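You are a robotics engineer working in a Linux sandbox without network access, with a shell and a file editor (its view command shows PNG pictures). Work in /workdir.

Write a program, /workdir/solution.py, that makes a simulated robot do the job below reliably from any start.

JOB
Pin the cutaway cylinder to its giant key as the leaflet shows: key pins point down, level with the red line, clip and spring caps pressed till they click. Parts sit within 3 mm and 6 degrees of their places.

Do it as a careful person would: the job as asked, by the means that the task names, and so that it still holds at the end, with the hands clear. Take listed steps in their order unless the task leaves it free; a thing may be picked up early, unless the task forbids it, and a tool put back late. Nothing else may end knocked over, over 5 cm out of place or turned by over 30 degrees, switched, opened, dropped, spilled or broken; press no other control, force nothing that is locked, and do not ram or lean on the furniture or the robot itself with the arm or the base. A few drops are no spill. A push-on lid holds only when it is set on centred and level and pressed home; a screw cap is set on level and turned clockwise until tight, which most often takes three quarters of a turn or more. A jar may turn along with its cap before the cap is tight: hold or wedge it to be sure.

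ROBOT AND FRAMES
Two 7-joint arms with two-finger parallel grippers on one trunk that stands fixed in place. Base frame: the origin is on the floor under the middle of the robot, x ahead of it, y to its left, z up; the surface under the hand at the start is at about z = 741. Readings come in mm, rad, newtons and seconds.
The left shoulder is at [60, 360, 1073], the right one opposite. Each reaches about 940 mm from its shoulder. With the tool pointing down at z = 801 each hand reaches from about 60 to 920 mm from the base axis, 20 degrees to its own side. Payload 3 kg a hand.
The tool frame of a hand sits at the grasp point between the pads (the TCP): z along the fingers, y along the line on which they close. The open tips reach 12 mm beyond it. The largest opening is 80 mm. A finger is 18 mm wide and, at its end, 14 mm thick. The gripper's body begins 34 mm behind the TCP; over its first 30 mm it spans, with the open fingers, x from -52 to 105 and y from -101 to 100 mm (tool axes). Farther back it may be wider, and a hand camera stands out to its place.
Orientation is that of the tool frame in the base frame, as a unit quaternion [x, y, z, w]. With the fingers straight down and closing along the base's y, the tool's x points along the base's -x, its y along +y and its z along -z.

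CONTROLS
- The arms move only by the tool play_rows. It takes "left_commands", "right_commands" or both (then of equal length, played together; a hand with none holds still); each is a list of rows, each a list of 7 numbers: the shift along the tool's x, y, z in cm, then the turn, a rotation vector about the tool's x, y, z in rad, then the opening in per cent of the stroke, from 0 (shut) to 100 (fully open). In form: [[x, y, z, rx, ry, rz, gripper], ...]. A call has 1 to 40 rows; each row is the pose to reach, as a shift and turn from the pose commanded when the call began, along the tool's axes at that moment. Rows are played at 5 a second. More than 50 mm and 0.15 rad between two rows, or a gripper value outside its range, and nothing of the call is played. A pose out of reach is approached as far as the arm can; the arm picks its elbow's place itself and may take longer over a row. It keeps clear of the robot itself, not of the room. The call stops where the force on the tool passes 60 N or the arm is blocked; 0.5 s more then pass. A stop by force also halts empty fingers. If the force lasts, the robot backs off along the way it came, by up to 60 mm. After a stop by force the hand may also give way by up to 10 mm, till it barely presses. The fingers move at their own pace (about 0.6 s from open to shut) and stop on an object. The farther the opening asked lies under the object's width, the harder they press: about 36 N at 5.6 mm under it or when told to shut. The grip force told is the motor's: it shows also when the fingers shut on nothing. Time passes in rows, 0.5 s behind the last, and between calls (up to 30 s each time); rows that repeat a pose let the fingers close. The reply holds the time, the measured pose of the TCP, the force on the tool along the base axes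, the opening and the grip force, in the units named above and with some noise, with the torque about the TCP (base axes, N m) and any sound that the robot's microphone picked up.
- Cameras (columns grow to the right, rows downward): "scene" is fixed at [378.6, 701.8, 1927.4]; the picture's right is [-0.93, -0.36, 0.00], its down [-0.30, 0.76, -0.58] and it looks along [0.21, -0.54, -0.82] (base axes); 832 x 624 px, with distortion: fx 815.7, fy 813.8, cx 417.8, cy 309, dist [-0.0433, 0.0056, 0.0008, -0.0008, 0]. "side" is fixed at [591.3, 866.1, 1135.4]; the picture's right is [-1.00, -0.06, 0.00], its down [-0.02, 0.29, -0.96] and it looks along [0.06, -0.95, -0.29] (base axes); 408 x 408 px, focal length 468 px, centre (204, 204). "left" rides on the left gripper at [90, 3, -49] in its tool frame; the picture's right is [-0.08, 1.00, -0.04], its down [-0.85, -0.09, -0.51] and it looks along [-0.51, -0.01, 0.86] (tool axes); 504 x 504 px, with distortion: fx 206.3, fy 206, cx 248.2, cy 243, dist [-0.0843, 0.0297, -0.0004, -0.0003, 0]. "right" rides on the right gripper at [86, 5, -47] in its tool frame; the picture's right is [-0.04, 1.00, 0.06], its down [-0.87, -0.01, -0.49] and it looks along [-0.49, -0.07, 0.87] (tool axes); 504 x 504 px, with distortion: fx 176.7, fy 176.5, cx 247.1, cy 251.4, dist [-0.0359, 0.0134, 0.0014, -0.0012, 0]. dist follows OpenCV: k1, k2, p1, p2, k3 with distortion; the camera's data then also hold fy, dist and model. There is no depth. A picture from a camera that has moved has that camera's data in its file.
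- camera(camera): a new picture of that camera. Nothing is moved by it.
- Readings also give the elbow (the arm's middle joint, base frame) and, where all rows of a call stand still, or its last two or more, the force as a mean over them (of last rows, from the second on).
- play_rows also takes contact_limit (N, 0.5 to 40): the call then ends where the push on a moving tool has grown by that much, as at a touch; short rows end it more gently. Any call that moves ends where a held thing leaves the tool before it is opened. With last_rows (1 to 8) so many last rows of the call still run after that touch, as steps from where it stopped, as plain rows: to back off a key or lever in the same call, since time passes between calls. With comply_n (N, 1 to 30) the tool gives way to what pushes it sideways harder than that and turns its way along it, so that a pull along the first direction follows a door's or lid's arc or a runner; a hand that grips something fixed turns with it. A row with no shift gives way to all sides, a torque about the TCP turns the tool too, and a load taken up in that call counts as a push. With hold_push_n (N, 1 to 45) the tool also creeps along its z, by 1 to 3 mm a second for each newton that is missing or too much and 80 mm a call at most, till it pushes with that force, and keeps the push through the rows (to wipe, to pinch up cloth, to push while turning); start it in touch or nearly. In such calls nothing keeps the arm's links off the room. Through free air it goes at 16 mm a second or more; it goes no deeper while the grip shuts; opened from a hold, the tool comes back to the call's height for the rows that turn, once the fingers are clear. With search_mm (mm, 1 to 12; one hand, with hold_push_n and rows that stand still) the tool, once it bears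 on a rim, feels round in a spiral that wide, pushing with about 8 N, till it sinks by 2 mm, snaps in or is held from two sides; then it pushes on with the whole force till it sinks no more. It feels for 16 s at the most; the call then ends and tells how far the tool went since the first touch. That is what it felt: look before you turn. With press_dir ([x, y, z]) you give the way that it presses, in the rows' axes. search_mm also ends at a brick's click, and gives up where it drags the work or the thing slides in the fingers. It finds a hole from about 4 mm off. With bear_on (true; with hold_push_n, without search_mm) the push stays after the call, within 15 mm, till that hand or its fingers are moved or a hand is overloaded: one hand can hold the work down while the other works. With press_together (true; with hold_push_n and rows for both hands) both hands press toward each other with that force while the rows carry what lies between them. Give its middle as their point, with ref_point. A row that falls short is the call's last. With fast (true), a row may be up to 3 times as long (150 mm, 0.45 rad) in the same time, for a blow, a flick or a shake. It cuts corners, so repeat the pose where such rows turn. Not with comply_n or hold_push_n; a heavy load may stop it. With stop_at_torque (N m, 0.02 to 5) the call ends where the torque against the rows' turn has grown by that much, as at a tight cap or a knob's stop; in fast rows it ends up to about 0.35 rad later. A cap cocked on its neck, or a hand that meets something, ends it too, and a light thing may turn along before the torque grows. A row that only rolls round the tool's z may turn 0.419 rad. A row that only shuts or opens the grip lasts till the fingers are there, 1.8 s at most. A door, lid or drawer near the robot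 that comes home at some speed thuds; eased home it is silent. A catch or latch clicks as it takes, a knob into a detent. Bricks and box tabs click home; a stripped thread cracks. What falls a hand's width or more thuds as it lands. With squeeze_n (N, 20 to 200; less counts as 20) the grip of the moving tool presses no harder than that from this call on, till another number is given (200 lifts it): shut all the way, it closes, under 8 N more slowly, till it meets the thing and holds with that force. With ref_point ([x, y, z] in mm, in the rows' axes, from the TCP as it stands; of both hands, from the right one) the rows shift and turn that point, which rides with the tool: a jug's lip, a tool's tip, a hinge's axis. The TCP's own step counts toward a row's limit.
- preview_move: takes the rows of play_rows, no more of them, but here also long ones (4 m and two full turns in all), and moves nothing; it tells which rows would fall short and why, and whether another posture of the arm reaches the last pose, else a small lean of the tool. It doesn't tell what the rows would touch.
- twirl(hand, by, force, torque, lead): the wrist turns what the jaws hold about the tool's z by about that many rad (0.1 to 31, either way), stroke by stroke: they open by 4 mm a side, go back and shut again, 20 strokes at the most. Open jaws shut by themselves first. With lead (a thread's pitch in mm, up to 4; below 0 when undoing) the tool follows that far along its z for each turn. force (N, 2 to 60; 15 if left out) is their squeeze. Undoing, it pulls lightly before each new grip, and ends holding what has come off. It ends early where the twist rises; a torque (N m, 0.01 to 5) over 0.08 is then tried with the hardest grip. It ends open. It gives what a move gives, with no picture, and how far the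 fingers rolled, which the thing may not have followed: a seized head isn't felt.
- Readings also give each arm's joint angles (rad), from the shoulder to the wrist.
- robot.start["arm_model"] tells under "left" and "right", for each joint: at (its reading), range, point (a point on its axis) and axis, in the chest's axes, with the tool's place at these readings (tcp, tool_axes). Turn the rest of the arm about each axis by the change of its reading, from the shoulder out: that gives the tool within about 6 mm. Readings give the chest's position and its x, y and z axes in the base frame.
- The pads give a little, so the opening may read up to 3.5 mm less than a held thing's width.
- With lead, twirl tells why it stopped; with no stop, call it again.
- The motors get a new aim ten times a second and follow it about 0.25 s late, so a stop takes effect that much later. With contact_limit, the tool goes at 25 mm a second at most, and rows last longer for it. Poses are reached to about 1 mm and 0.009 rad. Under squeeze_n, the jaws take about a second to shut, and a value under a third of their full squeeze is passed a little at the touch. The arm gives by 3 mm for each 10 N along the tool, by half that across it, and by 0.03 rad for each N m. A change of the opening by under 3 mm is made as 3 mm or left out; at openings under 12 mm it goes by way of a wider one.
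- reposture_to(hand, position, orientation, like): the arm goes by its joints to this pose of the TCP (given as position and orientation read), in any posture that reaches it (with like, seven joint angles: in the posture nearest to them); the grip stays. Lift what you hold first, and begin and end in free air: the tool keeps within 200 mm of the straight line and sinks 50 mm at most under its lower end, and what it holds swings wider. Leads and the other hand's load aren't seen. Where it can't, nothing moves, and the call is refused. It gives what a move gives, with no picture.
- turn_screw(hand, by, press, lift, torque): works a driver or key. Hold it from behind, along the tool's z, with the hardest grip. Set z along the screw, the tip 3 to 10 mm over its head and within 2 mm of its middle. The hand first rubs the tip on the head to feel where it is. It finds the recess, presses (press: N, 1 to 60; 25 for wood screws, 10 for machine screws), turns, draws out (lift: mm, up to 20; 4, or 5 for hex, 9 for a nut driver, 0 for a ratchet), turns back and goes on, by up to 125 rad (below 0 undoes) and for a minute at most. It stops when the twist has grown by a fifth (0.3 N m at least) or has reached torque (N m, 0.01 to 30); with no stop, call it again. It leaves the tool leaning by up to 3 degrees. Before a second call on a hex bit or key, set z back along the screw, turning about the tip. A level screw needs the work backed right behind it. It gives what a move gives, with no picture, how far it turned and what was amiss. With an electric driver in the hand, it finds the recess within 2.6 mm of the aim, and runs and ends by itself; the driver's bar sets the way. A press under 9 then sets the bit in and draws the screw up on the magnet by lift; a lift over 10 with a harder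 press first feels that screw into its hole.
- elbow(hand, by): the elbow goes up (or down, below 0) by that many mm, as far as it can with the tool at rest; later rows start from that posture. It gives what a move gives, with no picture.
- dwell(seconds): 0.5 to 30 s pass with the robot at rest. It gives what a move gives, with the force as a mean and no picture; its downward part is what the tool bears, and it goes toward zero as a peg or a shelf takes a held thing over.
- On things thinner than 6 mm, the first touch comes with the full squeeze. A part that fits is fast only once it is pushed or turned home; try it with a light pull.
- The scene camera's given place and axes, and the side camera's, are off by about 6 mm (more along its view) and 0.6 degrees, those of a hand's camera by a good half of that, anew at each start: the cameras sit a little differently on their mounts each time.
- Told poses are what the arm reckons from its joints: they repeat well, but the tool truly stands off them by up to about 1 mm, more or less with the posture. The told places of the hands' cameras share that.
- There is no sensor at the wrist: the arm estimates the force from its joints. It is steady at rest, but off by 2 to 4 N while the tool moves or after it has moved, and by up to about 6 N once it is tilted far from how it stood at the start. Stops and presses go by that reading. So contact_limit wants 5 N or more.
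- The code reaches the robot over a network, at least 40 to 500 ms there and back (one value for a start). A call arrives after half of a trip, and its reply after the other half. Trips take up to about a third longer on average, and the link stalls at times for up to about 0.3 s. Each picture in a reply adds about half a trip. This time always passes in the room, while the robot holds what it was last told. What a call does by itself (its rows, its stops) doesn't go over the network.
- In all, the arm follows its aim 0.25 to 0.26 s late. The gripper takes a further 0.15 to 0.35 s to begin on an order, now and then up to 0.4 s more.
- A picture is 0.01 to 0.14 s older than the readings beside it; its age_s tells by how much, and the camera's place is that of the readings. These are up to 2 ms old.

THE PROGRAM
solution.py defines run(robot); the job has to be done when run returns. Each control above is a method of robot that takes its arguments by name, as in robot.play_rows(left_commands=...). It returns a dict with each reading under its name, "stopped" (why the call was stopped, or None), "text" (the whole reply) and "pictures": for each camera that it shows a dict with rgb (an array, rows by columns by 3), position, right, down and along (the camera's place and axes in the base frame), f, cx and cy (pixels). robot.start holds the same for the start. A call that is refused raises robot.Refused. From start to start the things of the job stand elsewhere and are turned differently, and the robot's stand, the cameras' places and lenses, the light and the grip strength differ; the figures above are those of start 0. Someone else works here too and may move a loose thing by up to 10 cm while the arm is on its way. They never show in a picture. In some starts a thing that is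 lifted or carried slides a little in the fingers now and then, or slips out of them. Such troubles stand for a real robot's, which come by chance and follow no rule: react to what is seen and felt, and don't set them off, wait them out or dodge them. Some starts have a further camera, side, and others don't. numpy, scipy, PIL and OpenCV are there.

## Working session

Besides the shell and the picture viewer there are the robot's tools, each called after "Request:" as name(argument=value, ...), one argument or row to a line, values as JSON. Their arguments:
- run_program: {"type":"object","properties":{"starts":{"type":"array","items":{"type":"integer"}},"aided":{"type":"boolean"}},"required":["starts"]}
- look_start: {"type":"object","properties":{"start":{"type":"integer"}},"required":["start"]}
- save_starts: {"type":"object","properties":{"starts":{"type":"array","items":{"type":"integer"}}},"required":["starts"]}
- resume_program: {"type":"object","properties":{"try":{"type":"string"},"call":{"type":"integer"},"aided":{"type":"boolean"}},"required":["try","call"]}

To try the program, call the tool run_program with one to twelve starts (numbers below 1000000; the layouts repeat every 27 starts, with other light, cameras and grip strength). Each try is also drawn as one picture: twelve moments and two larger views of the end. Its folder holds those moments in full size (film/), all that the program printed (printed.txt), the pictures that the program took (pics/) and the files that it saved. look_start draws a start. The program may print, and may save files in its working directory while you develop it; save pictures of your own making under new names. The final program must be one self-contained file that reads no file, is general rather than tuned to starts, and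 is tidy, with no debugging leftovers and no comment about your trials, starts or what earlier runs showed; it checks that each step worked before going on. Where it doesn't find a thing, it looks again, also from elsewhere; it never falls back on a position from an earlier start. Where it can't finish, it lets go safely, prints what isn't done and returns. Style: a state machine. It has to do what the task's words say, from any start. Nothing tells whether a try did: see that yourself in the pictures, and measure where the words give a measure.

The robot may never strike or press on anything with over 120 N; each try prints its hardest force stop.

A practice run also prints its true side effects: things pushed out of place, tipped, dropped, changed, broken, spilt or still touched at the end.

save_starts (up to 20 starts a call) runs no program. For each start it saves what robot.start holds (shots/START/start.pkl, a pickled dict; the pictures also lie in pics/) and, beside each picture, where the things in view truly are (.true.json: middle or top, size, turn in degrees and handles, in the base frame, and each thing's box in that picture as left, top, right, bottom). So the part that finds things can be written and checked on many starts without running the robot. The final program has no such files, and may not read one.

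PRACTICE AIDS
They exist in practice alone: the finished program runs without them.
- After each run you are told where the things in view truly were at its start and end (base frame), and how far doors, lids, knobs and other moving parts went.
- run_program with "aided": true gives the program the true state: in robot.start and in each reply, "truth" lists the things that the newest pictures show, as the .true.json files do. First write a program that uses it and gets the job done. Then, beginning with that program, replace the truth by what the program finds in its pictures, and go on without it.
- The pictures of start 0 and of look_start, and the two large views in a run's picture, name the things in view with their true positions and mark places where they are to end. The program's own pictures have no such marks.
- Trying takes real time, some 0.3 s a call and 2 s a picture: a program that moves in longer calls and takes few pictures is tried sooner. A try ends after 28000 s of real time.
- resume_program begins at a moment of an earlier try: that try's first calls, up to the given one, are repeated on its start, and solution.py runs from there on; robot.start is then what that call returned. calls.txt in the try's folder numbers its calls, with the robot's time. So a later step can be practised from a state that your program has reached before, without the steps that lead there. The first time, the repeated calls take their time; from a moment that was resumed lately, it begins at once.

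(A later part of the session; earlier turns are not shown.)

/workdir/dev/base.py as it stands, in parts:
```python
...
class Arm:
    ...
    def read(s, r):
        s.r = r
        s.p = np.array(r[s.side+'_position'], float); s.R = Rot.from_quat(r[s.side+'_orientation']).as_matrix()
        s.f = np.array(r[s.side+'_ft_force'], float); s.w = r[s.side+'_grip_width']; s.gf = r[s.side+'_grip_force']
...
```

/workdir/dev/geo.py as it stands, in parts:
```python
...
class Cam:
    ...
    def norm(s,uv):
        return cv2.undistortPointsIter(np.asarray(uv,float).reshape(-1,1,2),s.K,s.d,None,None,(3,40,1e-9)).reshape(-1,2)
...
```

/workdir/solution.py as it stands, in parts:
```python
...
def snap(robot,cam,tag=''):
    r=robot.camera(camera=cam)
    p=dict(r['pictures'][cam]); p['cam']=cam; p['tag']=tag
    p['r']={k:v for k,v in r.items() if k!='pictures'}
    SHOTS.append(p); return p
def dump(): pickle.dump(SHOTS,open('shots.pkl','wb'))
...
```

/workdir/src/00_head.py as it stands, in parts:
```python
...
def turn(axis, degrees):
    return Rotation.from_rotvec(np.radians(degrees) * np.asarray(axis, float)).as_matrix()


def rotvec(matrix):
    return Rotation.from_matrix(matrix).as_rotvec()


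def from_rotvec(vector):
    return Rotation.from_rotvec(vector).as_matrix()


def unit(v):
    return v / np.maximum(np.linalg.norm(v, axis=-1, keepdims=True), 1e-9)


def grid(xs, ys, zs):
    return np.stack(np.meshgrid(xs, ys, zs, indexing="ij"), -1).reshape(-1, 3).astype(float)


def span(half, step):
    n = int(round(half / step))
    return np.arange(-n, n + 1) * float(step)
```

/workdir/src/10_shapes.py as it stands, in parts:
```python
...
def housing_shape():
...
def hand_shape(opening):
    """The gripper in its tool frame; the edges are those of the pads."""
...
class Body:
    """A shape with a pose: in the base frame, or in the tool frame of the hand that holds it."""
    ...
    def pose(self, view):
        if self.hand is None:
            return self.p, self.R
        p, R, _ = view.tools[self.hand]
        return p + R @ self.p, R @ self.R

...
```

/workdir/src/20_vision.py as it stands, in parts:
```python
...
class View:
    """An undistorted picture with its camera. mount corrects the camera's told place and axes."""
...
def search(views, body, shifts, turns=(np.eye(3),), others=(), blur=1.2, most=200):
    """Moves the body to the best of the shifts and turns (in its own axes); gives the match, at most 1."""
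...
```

View /workdir/v/m.png

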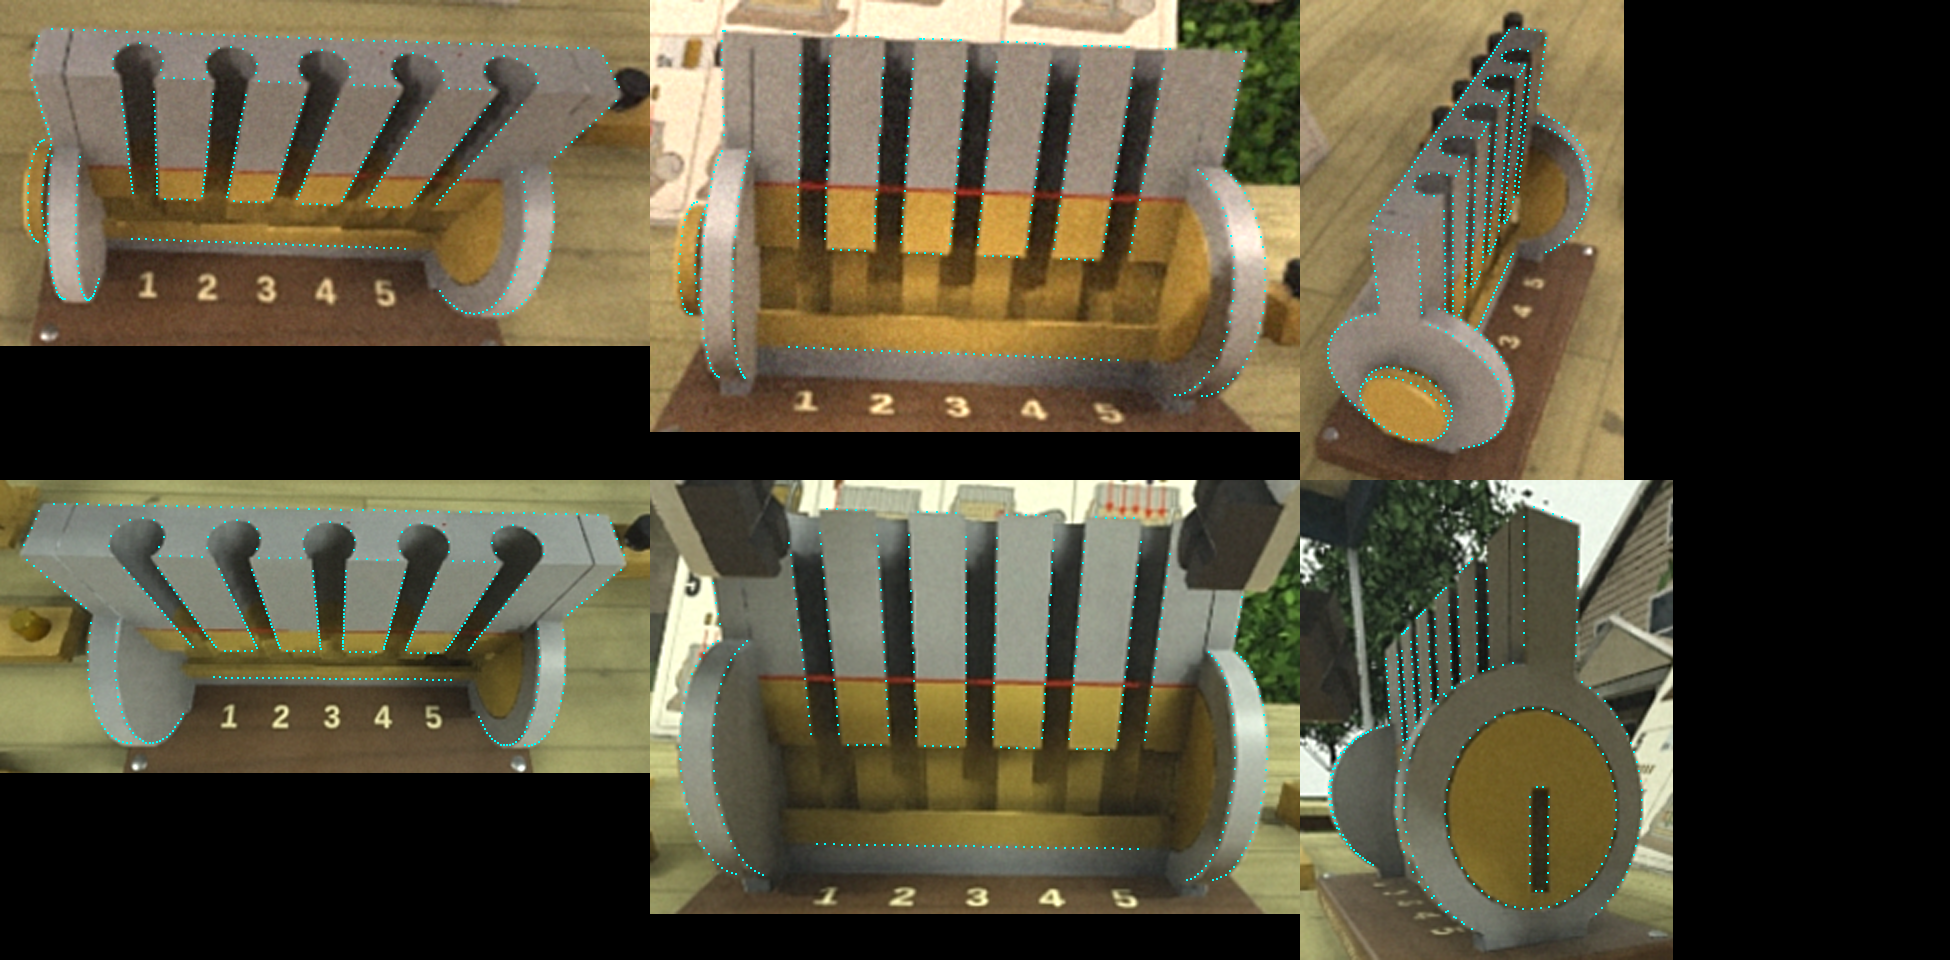

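```bash
cd /workdir && cat > src/30_arm.py <<'E'


# ---------------------------------------------------------------- arms

FINGER_TIP, FINGER_HALF = 12.0, 9.0
HAND_LENGTH, WRIST_OFFSET, EASY_REACH = 207.0, 88.0, 706.0


class Trouble(Exception):
    """A step that can't be carried through."""


def attitude(yaw, lean):
    """Tool axes with the fingers down, leant forward by lean, then turned about the vertical."""
    return turn(Z, yaw) @ turn(Y, -lean) @ np.diag([-1.0, 1.0, -1.0])


class Arm:
    def __init__(self, robot, side, readings):
        self.robot, self.side, self.readings = robot, side, readings
        self.sign = 1 if side == "left" else -1
        self.shoulder = np.add(robot.start["chest position"], robot.start["arm_model"][side]["point"][0])
        self.aim, self.aim_R = self.p, self.R
        self.trim = np.zeros(3)
        self.opening = min(self.width, 80.0)
        self.mount = np.zeros(6)

    def reading(self, name):
        return np.array(self.readings[f"{self.side}_{name}"], float)

    @property
    def p(self):
        return self.reading("position")

    @property
    def R(self):
        return Rotation.from_quat(self.reading("orientation")).as_matrix()

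    @property
    def force(self):
        return self.reading("ft_force")

    @property
    def width(self):
        return float(self.reading("grip_width"))

    def stretch(self, p, R):
        """Distance from the shoulder to the wrist at this pose."""
        flange = (p - self.shoulder) @ R - HAND_LENGTH * Z
        return np.hypot(np.hypot(flange[0], flange[1]) - WRIST_OFFSET, flange[2])

    def within_reach(self, p, R):
        """The place drawn level towards the shoulder, as far as needed to reach it."""
        inward = unit((self.shoulder - p) * [1, 1, 0])
        return next((q for q in p + np.outer(np.arange(0, 400, 4), inward) if self.stretch(q, R) < EASY_REACH), p)

    def play(self, poses, **options):
        """Plays poses as rows; gives the last reply."""
        for first in range(0, len(poses), 40):
            part = poses[first:first + 40]
            rows = [np.r_[(p - self.aim) @ self.aim_R / 10, rotvec(self.aim_R.T @ R), self.opening / 0.8].tolist()
                    for p, R in part]
            reply = self.robot.play_rows(**{f"{self.side}_commands": rows}, **options)
            self.readings.update(reply)
            self.aim, self.aim_R = part[-1]
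            astray = np.linalg.norm(self.aim - self.p) > 3 + 0.4 * np.linalg.norm(self.force)
            astray |= np.linalg.norm(rotvec(self.aim_R.T @ self.R)) > 0.03 + 0.003 * np.linalg.norm(self.force)
            if reply["stopped"] or astray or "hold_push_n" in options:
                self.aim, self.aim_R, self.trim = self.p, self.R, np.zeros(3)
                break
        return reply

    def move(self, *way, step=35.0, rest=1, **options):
        """Moves through places or (place, axes) pairs, by at most step mm a row."""
        poses, p0, R0 = [], self.aim, self.aim_R
        for goal in way:
            p, R = goal if isinstance(goal, tuple) else (goal, R0)
            if np.linalg.norm(p - p0) > 60:
                self.trim = np.zeros(3)
            p, swing = p + self.trim, rotvec(R0.T @ R)
            n = int(max(np.linalg.norm(p - p0) / step, np.linalg.norm(swing) / 0.12)) + 1
            poses += [(p0 + (p - p0) * i / n, R0 @ from_rotvec(swing * i / n)) for i in range(1, n + 1)]
            p0, R0 = p, R
        return self.play(poses + poses[-1:] * rest, **options)

    def settle(self, p, R, tolerance=0.2):
        """Trims the aim until the measured place is the wanted one."""
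        for _ in range(4):
            error = p - self.p
            if abs(error).max() < tolerance:
                break
            self.trim = self.aim + error - p
            self.move((p, R))

    def set_opening(self, opening, **options):
        self.opening = opening
        return self.play([(self.aim, self.aim_R)] * 3, **options)
E
cat > src/40_job.py <<'E'


# ---------------------------------------------------------------- the job

RACKS = (("left", -61, 249, 18), ("left", 24, 249, 18), ("right", 84, -271, 22))
KEY_HOME, CLIP_HOME = (-81, -313, 35.5), (109, 219, 31.4)


class Job:
    def __init__(self, robot):
        self.robot = robot
        readings = dict(robot.start)
        self.left, self.right = Arm(robot, "left", readings), Arm(robot, "right", readings)
        self.arms = {"left": self.left, "right": self.right}
        self.housing = {}

    def look(self, arm):
        picture = self.robot.camera(camera=arm.side)["pictures"][arm.side]
        view = View(picture, arm.mount, {a.side: (a.p, a.R, a.width) for a in self.arms.values()})
        view.picture = picture
        return view

    def look_from(self, arm, frame, place, yaw, lean):
        R = attitude(frame.yaw + yaw, lean)
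        arm.move((arm.within_reach(frame.p + turn(Z, frame.yaw) @ place, R), R))
        return self.look(arm)

    def park(self, arm):
        arm.move(np.r_[arm.p[:2], max(arm.p[2], 950)], (np.array([560.0, arm.sign * 360, 1000]), attitude(0, 10)))

    def find_housing(self):
        self.park(self.right)
        self.left.move((np.array([640.0, 20, 990]), attitude(0, 10)))
        view = self.look(self.left)
        H = Body(housing_shape(), [750, 0, 741])
        score = search([view], H, grid(span(120, 3), span(180, 3), span(12, 12)), [turn(Z, a) for a in span(16, 4)], most=100)
        print("coarse", score, H.p, H.yaw)
        return H

    def calibrate(self, arm, rough):
        k = arm.sign
        H = Body(rough.shape, rough.p, rough.R, rough.scale)
        views = [self.look_from(arm, rough, (x, k * y, z), -k * yaw, lean) for x, y, z, yaw, lean in
                 ((-25, 20, 185, -20, 12), (-65, 0, 135, 0, 35), (-20, -25, 180, 15, 12), (-5, 70, 180, 50, 8), (-10, 135, 135, 75, 25))]
        mean = View({**views[-1].picture, "rgb": np.mean([v.picture["rgb"] for v in views], 0)}, arm.mount, {})
        pads = Body(hand_shape(arm.width), arm.p, arm.R)
        s1 = search([mean], pads, grid(span(10, 1), span(10, 1), span(10, 1)))
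        arm.mount[:3], pads.p = (arm.p - pads.p) @ mean.axes, arm.p
        s2 = search(views, H, grid(span(16, 2), span(10, 2), span(16, 2)), [turn(Z, a) for a in span(4.5, 1.5)], blur=2.0, most=120)
        fit([*views, mean], {H: (10, 10, 10, 0, 0, 3, 0.04), pads: (0,) * 6}, reaches=(6, 4, 3, 2, 1.5, 1.5),
            calibrate=True, only={mean: [pads], **{v: [H] for v in views}})
        print("calib", arm.side, s1, s2, H.p, H.yaw, H.scale, H.support, pads.support, arm.mount)
        self.housing[arm] = H
E
cat > dev/hook.py <<'E'


import pickle
np.set_printoptions(precision=2, suppress=True, linewidth=200)
SHOTS = []
VERBOSE = [False]
_look = Job.look
def _look2(self, arm):
    import sys
    v = _look(self, arm)
    f = sys._getframe(1); names = []
    while f and len(names) < 3:
        names.append(f.f_code.co_name); f = f.f_back
    SHOTS.append({**v.picture, 'cam': arm.side, 'tools': v.tools, 'mount': arm.mount.copy(), 'tag': '/'.join(names),
                  'H': {a.side: (h.p.copy(), h.R.copy(), h.scale) for a, h in self.housing.items()}})
    if VERBOSE[0]: print('  shot', len(SHOTS) - 1, arm.side)
    return v
Job.look = _look2
_play = Arm.play
def _play2(self, poses, **o):
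    goal = poses[-1]
    r = _play(self, poses, **o)
    extra = [l for l in r['text'].split('\n') if not l.startswith(('left_', 'right_', 'chest', 'clock', 'left joints', 'right joints', 'truth'))]
    if VERBOSE[0] or extra:
        H = self.housing.get(self); loc = (self.p - H.p) @ H.R if H else self.p
        print(f"  [{r['clock']}] {self.side[0]} at", loc, 'err', self.p - goal[0], np.degrees(rotvec(self.R @ goal[1].T)), 'f', self.force, 'w', self.width, self.reading('grip_force'), o or '', *extra)
    return r
Arm.play = _play2
def run(robot):
    try:
        main(robot)
    finally:
        pickle.dump(SHOTS, open('shots.pkl', 'wb'))
        print('\n' * 3000)
E
cat > dev/e3.py <<'E'
def main(robot):
    J=Job(robot);L,R=J.left,J.right
    H=J.find_housing()
    J.calibrate(L,H); H=J.housing[L]
    for pl,yaw,lean in(((-35,205,100),0,12),((-35,295,100),0,12),((45,295,100),0,15),((45,205,100),0,15),((90,200,115),10,22),((80,250,110),-50,30),((-90,250,75),0,35)):
        J.look_from(L,H,pl,yaw,lean)
    J.park(L)
    J.calibrate(R,H); H=J.housing[R]
    for pl,yaw,lean in(((-75,-230,125),0,8),((-130,-250,80),0,38),((-90,-320,110),15,15),((85,-315,95),0,18),((85,-225,95),0,18),((60,-270,75),0,35)):
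        J.look_from(R,H,pl,yaw,lean)
    if abs(robot.start['left_position'][0]-538.6)>0.2: return
    VERBOSE[0]=True
    for lean,x in ((15,5),(30,5)):
        A=attitude(H.yaw+10,lean)
        edge=A@[9,0,12]
        p=H.at(x,-12.5,TOP+6)-edge
        R.move(R.p*[1,1,0]+Z*(p[2]+20),(p+20*Z,A),p);R.settle(p,A)
        print('goal',(p-H.p)@H.R,'touch expected at',((p-H.p)@H.R)[2]-6*H.scale)
        R.move(p-3*Z,step=1);R.move(p,step=1)
        J.look(R)
        R.set_opening(0)
        r=R.move(p-14*Z,step=1,contact_limit=5);print(r['text'])
        R.play([(R.aim,R.aim_R)]*3)
        R.move(R.aim+Z*0.5,rest=2);R.move(R.aim+Z*0.5,rest=2);R.move(R.aim+Z*0.5,rest=2)
        R.move((p,A))
        R.move(p-14*Z,step=4,contact_limit=5)
        R.play([(R.aim,R.aim_R)]*3)
        R.move((p,A))
        for d in (7,8,9,10,11,13): R.move(p-d*Z,rest=2)
        R.move((p,A))
        R.set_opening(26)
E
cat > dev/mk.sh <<'E'
cd /workdir; cat src/*.py dev/hook.py dev/$1.py > solution.py; python3 -m py_compile solution.py
E
sh dev/mk.sh e3
```

```text
(no output)
```

Request:
run_program(
  starts=[0,1,2],
)

```text
start 0: the program crashed; ended at 61 s after 51 calls; force stops 0; side effects: none; picture: runs/006_start0/film.png
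truly, at the start (base frame, mm): giant key middle [660.0, -253.0, 776.0], turned -91.0 degrees; red key pin middle [693.0, 307.0, 758.0], turned -91.0 degrees; driver pin middle [826.0, -216.0, 756.0], turned -91.0 degrees; green key pin middle [694.0, 351.0, 763.0], turned -91.0 degrees; driver pin middle [775.0, 175.0, 756.0], turned -91.0 degrees; blue key pin middle [777.0, 262.0, 760.0], turned -91.0 degrees; driver pin middle [827.0, -173.0, 756.0], turned -91.0 degrees; purple key pin middle [692.0, 264.0, 765.0], turned -91.0 degrees; driver pin middle [776.0, 218.0, 756.0], turned -91.0 degrees; yellow key pin middle [824.0, -303.0, 762.0], turned -91.0 degrees; driver pin middle [825.0, -260.0, 756.0], turned -91.0 degrees; spring cap middle [690.0, 177.0, 761.0], turned -91.0 degrees; spring cap middle [779.0, 349.0, 761.0], turned -91.0 degrees; spring cap middle [778.0, 305.0, 761.0], turned -91.0 degrees; spring cap middle [691.0, 220.0, 761.0], turned -91.0 degrees; spring cap middle [823.0, -347.0, 761.0], turned -91.0 degrees
truly, at the end (base frame, mm): giant key middle [660.0, -253.0, 776.0], turned -91.0 degrees; red key pin middle [693.0, 307.0, 758.0], turned -91.0 degrees; driver pin middle [826.0, -216.0, 756.0], turned -91.0 degrees; green key pin middle [694.0, 351.0, 763.0], turned -91.0 degrees; driver pin middle [775.0, 175.0, 756.0], turned -91.0 degrees; blue key pin middle [777.0, 262.0, 760.0], turned -91.0 degrees; driver pin middle [827.0, -173.0, 756.0], turned -91.0 degrees; purple key pin middle [692.0, 264.0, 765.0], turned -91.0 degrees; driver pin middle [776.0, 218.0, 756.0], turned -91.0 degrees; yellow key pin middle [824.0, -303.0, 762.0], turned -91.0 degrees; driver pin middle [825.0, -260.0, 756.0], turned -91.0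 degrees; spring cap middle [690.0, 177.0, 761.0], turned -91.0 degrees; spring cap middle [779.0, 349.0, 761.0], turned -91.0 degrees; spring cap middle [778.0, 305.0, 761.0], turned -91.0 degrees; spring cap middle [691.0, 220.0, 761.0], turned -91.0 degrees; retaining clip middle [862.0, 232.0, 780.0], turned -91.0 degrees








































































































































































































































































































































































































































































































































































































































































































































































































































































































































































































































































































































































































































































































































































































































































































































































































































































































































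Traceback (most recent call last):
  File "solution.py", line 635, in run
    main(robot)
    ~~~~^^^^^^^
  File "solution.py", line 655, in main
    R.move(R.p*[1,1,0]+Z*(p[2]+20),(p+20*Z,A),p);R.settle(p,A)
    ~~~~~~^^^^^^^^^^^^^^^^^^^^^^^^^^^^^^^^^^^^^^
  File "solution.py", line 538, in move
    return self.play(poses + poses[-1:] * rest, **options)
           ~~~~~~~~~^^^^^^^^^^^^^^^^^^^^^^^^^^^^^^^^^^^^^^
  File "solution.py", line 629, in _play2
    H = self.housing.get(self); loc = (self.p - H.p) @ H.R if H else self.p
        ^^^^^^^^^^^^
AttributeError: 'Arm' object has no attribute 'housing'

start 1: the program ran to its end; ended at 57 s after 50 calls; force stops 0; side effects: none; picture: runs/006_start1/film.png
truly, at the start (base frame, mm): giant key middle [671.0, -296.0, 773.0], turned -95.0 degrees; red key pin middle [733.0, 173.0, 754.0], turned -95.0 degrees; driver pin middle [745.0, 307.0, 752.0], turned -95.0 degrees; green key pin middle [729.0, 128.0, 760.0], turned -95.0 degrees; driver pin middle [830.0, 300.0, 752.0], turned -95.0 degrees; blue key pin middle [826.0, 255.0, 756.0], turned -95.0 degrees; driver pin middle [822.0, 210.0, 752.0], turned -95.0 degrees; purple key pin middle [737.0, 218.0, 762.0], turned -95.0 degrees; driver pin middle [843.0, -223.0, 752.0], turned -95.0 degrees; yellow key pin middle [818.0, 165.0, 758.0], turned -95.0 degrees; driver pin middle [814.0, 120.0, 752.0], turned -95.0 degrees; spring cap middle [741.0, 263.0, 758.0], turned -95.0 degrees; spring cap middle [839.0, -268.0, 758.0], turned -95.0 degrees; spring cap middle [835.0, -313.0, 758.0], turned -95.0 degrees; spring cap middle [831.0, -358.0, 758.0], turned -95.0 degrees; spring cap middle [827.0, -403.0, 758.0], turned -95.0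 degrees
truly, at the end (base frame, mm): giant key middle [671.0, -296.0, 773.0], turned -95.0 degrees; red key pin middle [733.0, 173.0, 754.0], turned -95.0 degrees; driver pin middle [745.0, 307.0, 752.0], turned -95.0 degrees; green key pin middle [729.0, 128.0, 760.0], turned -95.0 degrees; driver pin middle [830.0, 300.0, 752.0], turned -95.0 degrees; blue key pin middle [826.0, 255.0, 756.0], turned -95.0 degrees; driver pin middle [822.0, 210.0, 752.0], turned -95.0 degrees; purple key pin middle [737.0, 218.0, 762.0], turned -95.0 degrees; driver pin middle [843.0, -223.0, 752.0], turned -95.0 degrees; yellow key pin middle [818.0, 165.0, 758.0], turned -95.0 degrees; driver pin middle [814.0, 120.0, 752.0], turned -95.0 degrees; spring cap middle [741.0, 263.0, 758.0], turned -95.0 degrees; spring cap middle [839.0, -268.0, 758.0], turned -95.0 degrees; spring cap middle [835.0, -313.0, 758.0], turned -95.0 degrees; spring cap middle [831.0, -358.0, 758.0], turned -95.0 degrees; spring cap middle [827.0, -403.0, 758.0], turned -95.0 degrees

start 2: the program ran to its end; ended at 57 s after 50 calls; force stops 0; side effects: none; picture: runs/006_start2/film.png
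truly, at the start (base frame, mm): giant key middle [657.0, -284.0, 777.0], turned -92.0 degrees; red key pin middle [776.0, 143.0, 759.0], turned -92.0 degrees; driver pin middle [782.0, 315.0, 757.0], turned -92.0 degrees; green key pin middle [820.0, -336.0, 764.0], turned -92.0 degrees; driver pin middle [821.0, -293.0, 757.0], turned -92.0 degrees; blue key pin middle [779.0, 229.0, 761.0], turned -92.0 degrees; driver pin middle [819.0, -379.0, 757.0], turned -92.0 degrees; purple key pin middle [691.0, 146.0, 766.0], turned -92.0 degrees; driver pin middle [696.0, 275.0, 757.0], turned -92.0 degrees; yellow key pin middle [824.0, -207.0, 762.0], turned -92.0 degrees; driver pin middle [693.0, 189.0, 757.0], turned -92.0 degrees; spring cap middle [823.0, -250.0, 762.0], turned -92.0 degrees; spring cap middle [778.0, 186.0, 762.0], turned -92.0 degrees; spring cap middle [697.0, 318.0, 762.0], turned -92.0 degrees; spring cap middle [694.0, 232.0, 762.0], turned -92.0 degrees; spring cap middle [781.0, 272.0, 762.0], turned -92.0 degrees
truly, at the end (base frame, mm): giant key middle [657.0, -284.0, 777.0], turned -92.0 degrees; red key pin middle [776.0, 143.0, 759.0], turned -92.0 degrees; driver pin middle [782.0, 315.0, 757.0], turned -92.0 degrees; green key pin middle [820.0, -336.0, 764.0], turned -92.0 degrees; driver pin middle [821.0, -293.0, 757.0], turned -92.0 degrees; blue key pin middle [779.0, 229.0, 761.0], turned -92.0 degrees; driver pin middle [819.0, -379.0, 757.0], turned -92.0 degrees; purple key pin middle [691.0, 146.0, 766.0], turned -92.0 degrees; driver pin middle [696.0, 275.0, 757.0], turned -92.0 degrees; yellow key pin middle [824.0, -207.0, 762.0], turned -92.0 degrees; driver pin middle [693.0, 189.0, 757.0], turned -92.0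 degrees; spring cap middle [823.0, -250.0, 762.0], turned -92.0 degrees; spring cap middle [778.0, 186.0, 762.0], turned -92.0 degrees; spring cap middle [697.0, 318.0, 762.0], turned -92.0 degrees; spring cap middle [694.0, 232.0, 762.0], turned -92.0 degrees; spring cap middle [781.0, 272.0, 762.0], turned -92.0 degrees
```

```bash
cd /workdir && python3 - <<'E'
s=open('dev/hook.py').read()
s=s.replace("H = self.housing.get(self);","H = JOB[0].housing.get(self) if JOB else None;")
s=s.replace("SHOTS = []","SHOTS = []\nJOB = []")
s=s.replace("    v = _look(self, arm)\n","    v = _look(self, arm); JOB[:] = [self]\n")
s=s[:s.index("def run(robot)")]+'''def run(robot):
    import contextlib
    try:
        with open('log.txt', 'w', buffering=1) as f, contextlib.redirect_stdout(f):
            main(robot)
    finally:
        pickle.dump(SHOTS, open('shots.pkl', 'wb'))
'''
open('dev/hook.py','w').write(s)
E
sh dev/mk.sh e3; grep -h . runs/006_start*/printed.txt | grep -E "coarse|calib"; df -h . | tail -1
```

```text
coarse 0.7095144589742025 [747.  15. 741.] -0.0
calib left 0.9286132994152251 0.6592781956295716 [746.8   15.01 740.51] -1.10577217835862 0.9991420249805566 0.804952380952381 1.0 [-2.31 -0.73 -0.41 -0.    0.01 -0.01]
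calib right 0.9403084346226284 0.6550623303853679 [746.95  13.65 740.61] -1.722325489568717 0.998614294930348 0.850185873605948 1.0 [-3.   -4.28 -6.67 -0.01  0.   -0.  ]
coarse 0.6975554616827714 [774. -39. 741.] -4.0
calib left 0.9492390950520834 0.6018666068276206 [775.25 -35.21 736.3 ] -4.783670105795571 1.0345822077213782 0.887189292543021 1.0 [ 1.35 -1.63 -4.   -0.    0.01  0.  ]
calib right 0.9045309339250837 0.6973148235775504 [775.23 -35.33 736.74] -5.412361669214953 1.0310936096853869 0.8864579403998492 1.0 [-4.74 -4.54  3.56 -0.01 -0.    0.01]
coarse 0.7065642507452714 [753. -18. 729.] -4.0
calib left 0.9226214090983073 0.6502473112465679 [745.32 -16.41 741.47] -1.6244910898012455 0.9844571409647599 0.8118343195266272 1.0 [ 0.   -0.77 -4.91 -0.01  0.01  0.  ]
calib right 0.9466141292027065 0.6675260114240217 [745.72 -18.28 742.27] -2.0922474934751523 0.9857668145445275 0.8268667642752562 1.0 [-0.51  3.72 -1.93 -0.01 -0.   -0.  ]
/dev/vda        252G  1.8G   80G   3% /
```

Request:
run_program(
  starts=[0,6,14,19],
)

```text
start 0: the program ran to its end; ended at 122 s after 99 calls; force stops 0; side effects: none; picture: runs/007_start0/film.png
truly, at the start (base frame, mm): giant key middle [660.0, -253.0, 776.0], turned -91.0 degrees; red key pin middle [693.0, 307.0, 758.0], turned -91.0 degrees; driver pin middle [826.0, -216.0, 756.0], turned -91.0 degrees; green key pin middle [694.0, 351.0, 763.0], turned -91.0 degrees; driver pin middle [775.0, 175.0, 756.0], turned -91.0 degrees; blue key pin middle [777.0, 262.0, 760.0], turned -91.0 degrees; driver pin middle [827.0, -173.0, 756.0], turned -91.0 degrees; purple key pin middle [692.0, 264.0, 765.0], turned -91.0 degrees; driver pin middle [776.0, 218.0, 756.0], turned -91.0 degrees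; yellow key pin middle [824.0, -303.0, 762.0], turned -91.0 degrees; driver pin middle [825.0, -260.0, 756.0], turned -91.0 degrees; spring cap middle [690.0, 177.0, 761.0], turned -91.0 degrees; spring cap middle [779.0, 349.0, 761.0], turned -91.0 degrees; spring cap middle [778.0, 305.0, 761.0], turned -91.0 degrees; spring cap middle [691.0, 220.0, 761.0], turned -91.0 degrees; spring cap middle [823.0, -347.0, 761.0], turned -91.0 degrees
truly, at the end (base frame, mm): giant key middle [660.0, -253.0, 776.0], turned -91.0 degrees; red key pin middle [693.0, 307.0, 758.0], turned -91.0 degrees; driver pin middle [826.0, -216.0, 756.0], turned -91.0 degrees; green key pin middle [694.0, 351.0, 763.0], turned -91.0 degrees; driver pin middle [775.0, 175.0, 756.0], turned -91.0 degrees; blue key pin middle [777.0, 262.0, 760.0], turned -91.0 degrees; driver pin middle [827.0, -173.0, 756.0], turned -91.0 degrees; purple key pin middle [692.0, 264.0, 765.0], turned -91.0 degrees; driver pin middle [776.0, 218.0, 756.0], turned -91.0 degrees; yellow key pin middle [824.0, -303.0, 762.0], turned -91.0 degrees; driver pin middle [825.0, -260.0, 756.0], turned -91.0 degrees; spring cap middle [690.0, 177.0, 761.0], turned -91.0 degrees; spring cap middle [779.0, 349.0, 761.0], turned -91.0 degrees; spring cap middle [778.0, 305.0, 761.0], turned -91.0 degrees; spring cap middle [691.0, 220.0, 761.0], turned -91.0 degrees; spring cap middle [823.0, -347.0, 761.0], turned -91.0 degrees

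start 6: the program ran to its end; ended at 56 s after 50 calls; force stops 0; side effects: none; picture: runs/007_start6/film.png
truly, at the start (base frame, mm): giant key middle [675.0, -299.0, 778.0], turned -93.0 degrees; red key pin middle [724.0, 173.0, 760.0], turned -93.0 degrees; driver pin middle [816.0, 296.0, 759.0], turned -93.0 degrees; green key pin middle [840.0, -312.0, 766.0], turned -93.0 degrees; driver pin middle [814.0, 253.0, 759.0], turned -93.0 degrees; blue key pin middle [845.0, -227.0, 762.0], turned -93.0 degrees; driver pin middle [811.0, 210.0, 759.0], turned -93.0 degrees; purple key pin middle [729.0, 258.0, 768.0], turned -93.0 degrees; driver pin middle [808.0, 168.0, 759.0], turned -93.0 degrees; yellow key pin middle [726.0, 216.0, 764.0], turned -93.0 degrees; driver pin middle [806.0, 125.0, 759.0], turned -93.0 degrees; spring cap middle [731.0, 301.0, 764.0], turned -93.0 degrees; spring cap middle [843.0, -270.0, 764.0], turned -93.0 degrees; spring cap middle [721.0, 130.0, 764.0], turned -93.0 degrees; spring cap middle [837.0, -355.0, 764.0], turned -93.0 degrees; spring cap middle [835.0, -397.0, 764.0], turned -93.0 degrees
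truly, at the end (base frame, mm): giant key middle [675.0, -299.0, 778.0], turned -93.0 degrees; red key pin middle [724.0, 173.0, 760.0], turned -93.0 degrees; driver pin middle [816.0, 296.0, 759.0], turned -93.0 degrees; green key pin middle [840.0, -312.0, 766.0], turned -93.0 degrees; driver pin middle [814.0, 253.0, 759.0], turned -93.0 degrees; blue key pin middle [845.0, -227.0, 762.0], turned -93.0 degrees; driver pin middle [811.0, 210.0, 759.0], turned -93.0 degrees; purple key pin middle [729.0, 258.0, 768.0], turned -93.0 degrees; driver pin middle [808.0, 168.0, 759.0], turned -93.0 degrees; yellow key pin middle [726.0, 216.0, 764.0], turned -93.0 degrees; driver pin middle [806.0, 125.0, 759.0], turned -93.0 degrees; spring cap middle [731.0, 301.0, 764.0], turned -93.0 degrees; spring cap middle [843.0, -270.0, 764.0], turned -93.0 degrees; spring cap middle [721.0, 130.0, 764.0], turned -93.0 degrees; spring cap middle [837.0, -355.0, 764.0], turned -93.0 degrees; spring cap middle [835.0, -397.0, 764.0], turned -93.0 degrees

start 14: the program ran to its end; ended at 71 s after 50 calls; force stops 0; side effects: none; picture: runs/007_start14/film.png
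truly, at the start (base frame, mm): giant key middle [644.0, -294.0, 771.0], turned -95.0 degrees; red key pin middle [804.0, -356.0, 752.0], turned -95.0 degrees; driver pin middle [800.0, 304.0, 750.0], turned -95.0 degrees; green key pin middle [812.0, -265.0, 758.0], turned -95.0 degrees; driver pin middle [796.0, 258.0, 750.0], turned -95.0 degrees; blue key pin middle [800.0, -401.0, 754.0], turned -95.0 degrees; driver pin middle [792.0, 213.0, 750.0], turned -95.0 degrees; purple key pin middle [808.0, -310.0, 760.0], turned -95.0 degrees; driver pin middle [789.0, 167.0, 750.0], turned -95.0 degrees; yellow key pin middle [712.0, 266.0, 756.0], turned -95.0 degrees; driver pin middle [785.0, 122.0, 750.0], turned -95.0 degrees; spring cap middle [700.0, 129.0, 756.0], turned -95.0 degrees; spring cap middle [816.0, -220.0, 756.0], turned -95.0 degrees; spring cap middle [704.0, 175.0, 756.0], turned -95.0 degrees; spring cap middle [708.0, 220.0, 756.0], turned -95.0 degrees; spring cap middle [715.0, 311.0, 756.0], turned -95.0 degrees
truly, at the end (base frame, mm): giant key middle [644.0, -294.0, 771.0], turned -95.0 degrees; red key pin middle [804.0, -356.0, 752.0], turned -95.0 degrees; driver pin middle [800.0, 304.0, 750.0], turned -95.0 degrees; green key pin middle [812.0, -265.0, 758.0], turned -95.0 degrees; driver pin middle [796.0, 258.0, 750.0], turned -95.0 degrees; blue key pin middle [800.0, -401.0, 754.0], turned -95.0 degrees; driver pin middle [792.0, 213.0, 750.0], turned -95.0 degrees; purple key pin middle [808.0, -310.0, 760.0], turned -95.0 degrees; driver pin middle [789.0, 167.0, 750.0], turned -95.0 degrees; yellow key pin middle [712.0, 266.0, 756.0], turned -95.0 degrees; driver pin middle [785.0, 122.0, 750.0], turned -95.0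 degrees; spring cap middle [700.0, 129.0, 756.0], turned -95.0 degrees; spring cap middle [816.0, -220.0, 756.0], turned -95.0 degrees; spring cap middle [704.0, 175.0, 756.0], turned -95.0 degrees; spring cap middle [708.0, 220.0, 756.0], turned -95.0 degrees; spring cap middle [715.0, 311.0, 756.0], turned -95.0 degrees

start 19: the program ran to its end; ended at 74 s after 50 calls; force stops 0; side effects: none; picture: runs/007_start19/film.png
truly, at the start (base frame, mm): giant key middle [660.0, -315.0, 768.0], turned -96.0 degrees; red key pin middle [808.0, 104.0, 750.0], turned -96.0 degrees; driver pin middle [825.0, 274.0, 749.0], turned -102.0 degrees; green key pin middle [741.0, 282.0, 756.0], turned -96.0 degrees; driver pin middle [828.0, -292.0, 749.0], turned -96.0 degrees; blue key pin middle [819.0, -377.0, 752.0], turned -96.0 degrees; driver pin middle [817.0, 189.0, 749.0], turned -96.0 degrees; purple key pin middle [724.0, 113.0, 758.0], turned -96.0 degrees; driver pin middle [815.0, -419.0, 749.0], turned -96.0 degrees; yellow key pin middle [832.0, -250.0, 754.0], turned -96.0 degrees; driver pin middle [728.0, 155.0, 749.0], turned -96.0 degrees; spring cap middle [732.0, 197.0, 754.0], turned -96.0 degrees; spring cap middle [821.0, 231.0, 754.0], turned -96.0 degrees; spring cap middle [737.0, 240.0, 754.0], turned -96.0 degrees; spring cap middle [823.0, -335.0, 754.0], turned -96.0 degrees; spring cap middle [813.0, 146.0, 754.0], turned -96.0 degrees
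truly, at the end (base frame, mm): giant key middle [660.0, -315.0, 768.0], turned -96.0 degrees; red key pin middle [808.0, 104.0, 750.0], turned -96.0 degrees; driver pin middle [825.0, 274.0, 749.0], turned -102.0 degrees; green key pin middle [741.0, 282.0, 756.0], turned -96.0 degrees; driver pin middle [828.0, -292.0, 749.0], turned -96.0 degrees; blue key pin middle [819.0, -377.0, 752.0], turned -96.0 degrees; driver pin middle [817.0, 189.0, 749.0], turned -96.0 degrees; purple key pin middle [724.0, 113.0, 758.0], turned -96.0 degrees; driver pin middle [815.0, -419.0, 749.0], turned -96.0 degrees; yellow key pin middle [832.0, -250.0, 754.0], turned -96.0 degrees; driver pin middle [728.0, 155.0, 749.0], turned -96.0 degrees; spring cap middle [732.0, 197.0, 754.0], turned -96.0 degrees; spring cap middle [821.0, 231.0, 754.0], turned -96.0 degrees; spring cap middle [737.0, 240.0, 754.0], turned -96.0 degrees; spring cap middle [823.0, -335.0, 754.0], turned -96.0 degrees; spring cap middle [813.0, 146.0, 754.0], turned -96.0 degrees
```

```bash
cd /workdir; grep -vE "^(left_|chest|right_joint|right_elbow|right joints)" runs/007_start0/log.txt | cut -c1-260
```

```text
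coarse 0.6979155691046464 [747.  15. 741.] -4.0
calib left 0.9444323948451451 0.6524947966692435 [746.4   14.82 740.6 ] -1.439370444504378 0.9954672859711099 0.7884542347132548 1.0 [-2.45 -2.2  -0.07 -0.01  0.01 -0.01]
calib right 0.936975569952102 0.6524906940426206 [746.77  13.83 741.09] -1.612156296083568 0.9967460013625603 0.8519345238095238 1.0 [-2.63 -4.04 -6.96 -0.01  0.   -0.  ]
  [62.5] r at [ 10.45 -11.34 150.61] err [-0.03  0.15 -0.26] [-0.25  0.   -0.32] f [1.6 0.5 1.3] w 80.0 0.1 
  [63.5] r at [ 10.46 -11.44 150.91] err [-0.06  0.21 -0.22] [-0.27  0.   -0.21] f [1.6 0.4 1.4] w 80.0 0.1 
goal [ 10.49 -11.49 150.87] touch expected at 144.89290590043183
  [65.1] r at [ 10.55 -11.33 148.01] err [ 0.04  0.31 -0.12] [-0.27  0.   -0.21] f [ 1.7 -0.8  0.7] w 80.0 0.0 
  [66.7] r at [ 10.36 -11.54 150.91] err [-0.16  0.11 -0.22] [-0.27  0.   -0.21] f [ 1.7  2.6 -0.8] w 80.0 0.1 
  shot 24 right
  [68.7] r at [ 10.36 -11.54 150.81] err [-0.16  0.11 -0.32] [-0.27  0.   -0.21] f [ 1.7  2.6 -0.7] w 0.0 27.0 
  [70.8] r at [ 10.46 -11.64 144.91] err [-0.06  0.01  7.78] [-0.27  0.   -0.21] f [ 0.2 -1.5  2. ] w 0.0 26.4 {'contact_limit': 5} stopped in row 8 (right hand): the force on the tool changed by as much as was asked; the commanded pose now lies on the row's l
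clock: 70.8
right_position: [756.9, 1.9, 886.0]
right_orientation: [-0.071, 0.989, 0.007, 0.13]
right_ft_force: [0.2, -1.5, 2.0]
right_wrist_torque: [0.01, 0.04, 0.29]
right_grip_width: 0.0
right_grip_force: 26.4
stopped in row 8 (right hand): the force on the tool changed by as much as was asked; the commanded pose now lies on the row's line, as far along as the tool got
  [72.0] r at [ 10.46 -11.64 145.01] err [0.  0.  0.1] [0. 0. 0.] f [ 0.2 -1.5  2.1] w 0.0 26.5 
  [73.2] r at [ 10.46 -11.64 145.01] err [ 0.   0.  -0.4] [0. 0. 0.] f [ 0.2 -1.6  2. ] w 0.0 26.6 
  [74.4] r at [ 10.66 -11.63 145.71] err [ 0.2  0.  -0.2] [0. 0. 0.] f [ 0.6 -0.6  1.6] w 0.0 26.6 
  [75.6] r at [ 10.66 -11.63 145.81] err [ 0.2  0.  -0.6] [0. 0. 0.] f [ 0.6 -0.6  1.6] w 0.0 26.8 
  [76.6] r at [ 10.26 -11.44 151.41] err [-0.23  0.05  0.54] [0.22 0.27 0.32] f [1.6 0.1 0.9] w 0.0 26.6 
  [78.1] r at [ 10.27 -11.74 144.51] err [-0.23 -0.25  7.64] [0.11 0.26 0.3 ] f [0.2 1.  0.6] w 0.0 27.2 {'contact_limit': 5} stopped in row 5 (right hand): the force on the tool changed by as much as was asked; the commanded pose now lies on the row's line, a
  [79.3] r at [ 10.37 -11.74 144.51] err [0.1 0.  0. ] [0. 0. 0.] f [0.4 1.  0.4] w 0.0 26.8 
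  [80.3] r at [ 11.06 -11.42 150.41] err [ 0.57  0.05 -0.46] [ 0.33 -0.18 -0.25] f [-0.7  0.3  0. ] w 0.0 26.8 
  [81.5] r at [ 11.16 -11.42 144.31] err [0.67 0.05 0.44] [ 0.34 -0.29 -0.25] f [ 0.7 -0.3  3. ] w 0.0 26.4 
  [82.6] r at [ 11.16 -11.42 144.31] err [0.67 0.05 1.44] [ 0.34 -0.29 -0.25] f [ 0.4 -0.6  5. ] w 0.0 27.3 
  [83.9] r at [ 11.15 -11.32 144.31] err [0.67 0.15 2.44] [ 0.34 -0.29 -0.25] f [-0.2 -0.9  6.5] w 0.0 26.1 
  [85.1] r at [ 11.15 -11.32 144.31] err [0.67 0.15 3.44] [ 0.23 -0.3  -0.27] f [-0.7 -1.4  8.1] w 0.0 26.1 
  [86.3] r at [ 11.15 -11.32 144.31] err [0.67 0.15 4.44] [ 0.23 -0.3  -0.27] f [-1.2 -1.7  9.6] w 0.0 26.7 
  [87.5] r at [ 11.15 -11.32 144.31] err [0.67 0.15 6.44] [ 0.23 -0.43 -0.26] f [-2.2 -2.5 12.6] w 0.0 27.0 
  [88.5] r at [ 10.86 -11.43 150.21] err [ 0.37  0.05 -0.66] [ 0.21 -0.08 -0.26] f [ 0.1 -0.2 -1.2] w 0.0 26.3 
  [90.0] r at [ 10.86 -11.53 150.11] err [ 0.37 -0.05 -0.76] [ 0.21 -0.08 -0.26] f [ 0.  -0.2 -1.3] w 25.9 0.1 
  [91.8] r at [  6.97 -12.04 151.91] err [0.22 0.11 0.07] [-0.03  0.14 -0.32] f [2.  0.2 0.8] w 25.9 0.1 
  [92.8] r at [  6.97 -12.04 151.71] err [ 0.45  0.21 -0.07] [-0.04  0.25 -0.32] f [2.1 0.2 0.8] w 25.9 0.0 
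  [93.8] r at [  6.97 -12.04 151.71] err [ 0.67  0.32 -0.2 ] [-0.04  0.25 -0.32] f [2.1 0.2 0.8] w 25.9 0.0 
  [94.8] r at [  6.97 -12.04 151.71] err [ 0.9   0.43 -0.33] [-0.04  0.25 -0.32] f [2.  0.2 0.8] w 25.9 0.1 
  [95.8] r at [  6.28 -12.45 151.71] err [ 0.42  0.13 -0.46] [-0.03  0.14 -0.32] f [0.7 0.  2.1] w 25.9 0.1 
goal [  6.75 -12.15 151.85] touch expected at 145.86472942445354
  [97.4] r at [  6.19 -12.56 148.81] err [ 0.32  0.03 -0.36] [-0.04  0.25 -0.32] f [0.2 2.3 1.8] w 25.9 0.0 
  [99.0] r at [  6.39 -12.85 151.91] err [ 0.52 -0.27 -0.26] [-0.04  0.25 -0.32] f [ 2.3  0.1 -1.2] w 25.9 0.0 
  shot 25 right
  [100.7] r at [  6.29 -12.85 151.81] err [ 0.42 -0.27 -0.36] [ 0.19 -0.31 -0.15] f [-0.1  3.4 -0.8] w 0.0 27.7 
  [103.3] r at [  6.47 -12.05 145.31] err [0.62 0.53 7.14] [ 0.19 -0.31 -0.15] f [0.4 1.3 1.9] w 0.0 28.3 {'contact_limit': 5} stopped in row 10 (right hand): the force on the tool changed by as much as was asked; the commanded pose now lies on the row's line,
clock: 103.3
right_position: [752.9, 1.6, 886.4]
right_orientation: [-0.069, 0.963, 0.02, 0.261]
right_ft_force: [0.4, 1.3, 1.9]
right_wrist_torque: [-0.26, 0.04, 0.19]
right_grip_width: 0.0
right_grip_force: 28.3
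stopped in row 10 (right hand): the force on the tool changed by as much as was asked; the commanded pose now lies on the row's line, as far along as the tool got
  [104.5] r at [  6.58 -12.25 145.31] err [ 0.1 -0.2  0. ] [0. 0. 0.] f [0.3 1.2 1.6] w 0.0 27.8 
  [105.7] r at [  6.58 -12.15 145.31] err [ 0.1 -0.1 -0.5] [0. 0. 0.] f [0.4 1.2 1.6] w 0.0 27.9 
  [106.9] r at [  6.7  -13.04 146.31] err [ 0.2 -1.   0. ] [0. 0. 0.] f [-0.6  1.9  1.2] w 0.0 28.0 
  [108.1] r at [  6.7  -12.94 146.31] err [ 0.2 -0.9 -0.5] [0. 0. 0.] f [-0.5  1.8  1.2] w 0.0 27.7 
  [109.1] r at [  7.09 -12.73 151.61] err [ 0.32 -0.59 -0.23] [-0.05  0.25  0.15] f [ 0.2  1.3 -0.1] w 0.0 28.8 
  [110.5] r at [  7.   -12.93 145.21] err [ 0.22 -0.79  7.37] [-0.05  0.25  0.15] f [-0.7  0.7  3.1] w 0.0 28.0 {'contact_limit': 5} stopped in row 4 (right hand): the force on the tool changed by as much as was asked; the commanded pose now lies on the row's 
  [111.8] r at [  7.1  -12.93 145.21] err [0.1 0.  0. ] [0. 0. 0.] f [-0.7  0.8  2.8] w 0.0 27.8 
  [112.7] r at [  6.48 -12.15 151.51] err [-0.28  0.01 -0.33] [-0.05  0.25  0.15] f [ 0.8  1.8 -0.3] w 0.0 28.1 
  [113.9] r at [  6.48 -12.15 145.21] err [-0.28  0.01  0.37] [-0.05  0.25  0.15] f [ 0.2  0.  -0.5] w 0.0 28.3 
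  [115.1] r at [  6.48 -12.15 145.21] err [-0.28  0.01  1.37] [-0.04  0.11  0.16] f [ 0.8 -0.1  1.9] w 0.0 27.8 
  [116.3] r at [  6.48 -12.15 145.21] err [-0.28  0.01  2.37] [-0.04  0.11  0.16] f [ 0.4 -0.5  3.4] w 0.0 27.7 
  [117.5] r at [  6.48 -12.15 145.21] err [-0.28  0.01  3.37] [-0.03  0.    0.16] f [-0.5 -1.2  6.4] w 0.0 28.1 
  [118.7] r at [  6.48 -12.15 145.21] err [-0.28  0.01  4.37] [-0.03  0.    0.16] f [-0.7 -1.5  7.9] w 0.0 28.4 
  [119.8] r at [  6.48 -12.15 145.21] err [-0.28  0.01  6.37] [ 0.06 -0.1   0.29] f [-1.5 -2.4 11. ] w 0.0 28.3 
  [120.8] r at [  6.27 -12.05 151.21] err [-0.48  0.11 -0.63] [-0.03  0.03 -0.32] f [ 0.6  1.3 -0.2] w 0.0 28.2 
  [122.4] r at [  6.47 -12.05 151.71] err [-0.28  0.11 -0.13] [-0.03  0.03 -0.32] f [ 2.  -0.2  0.9] w 25.9 0.0 
```

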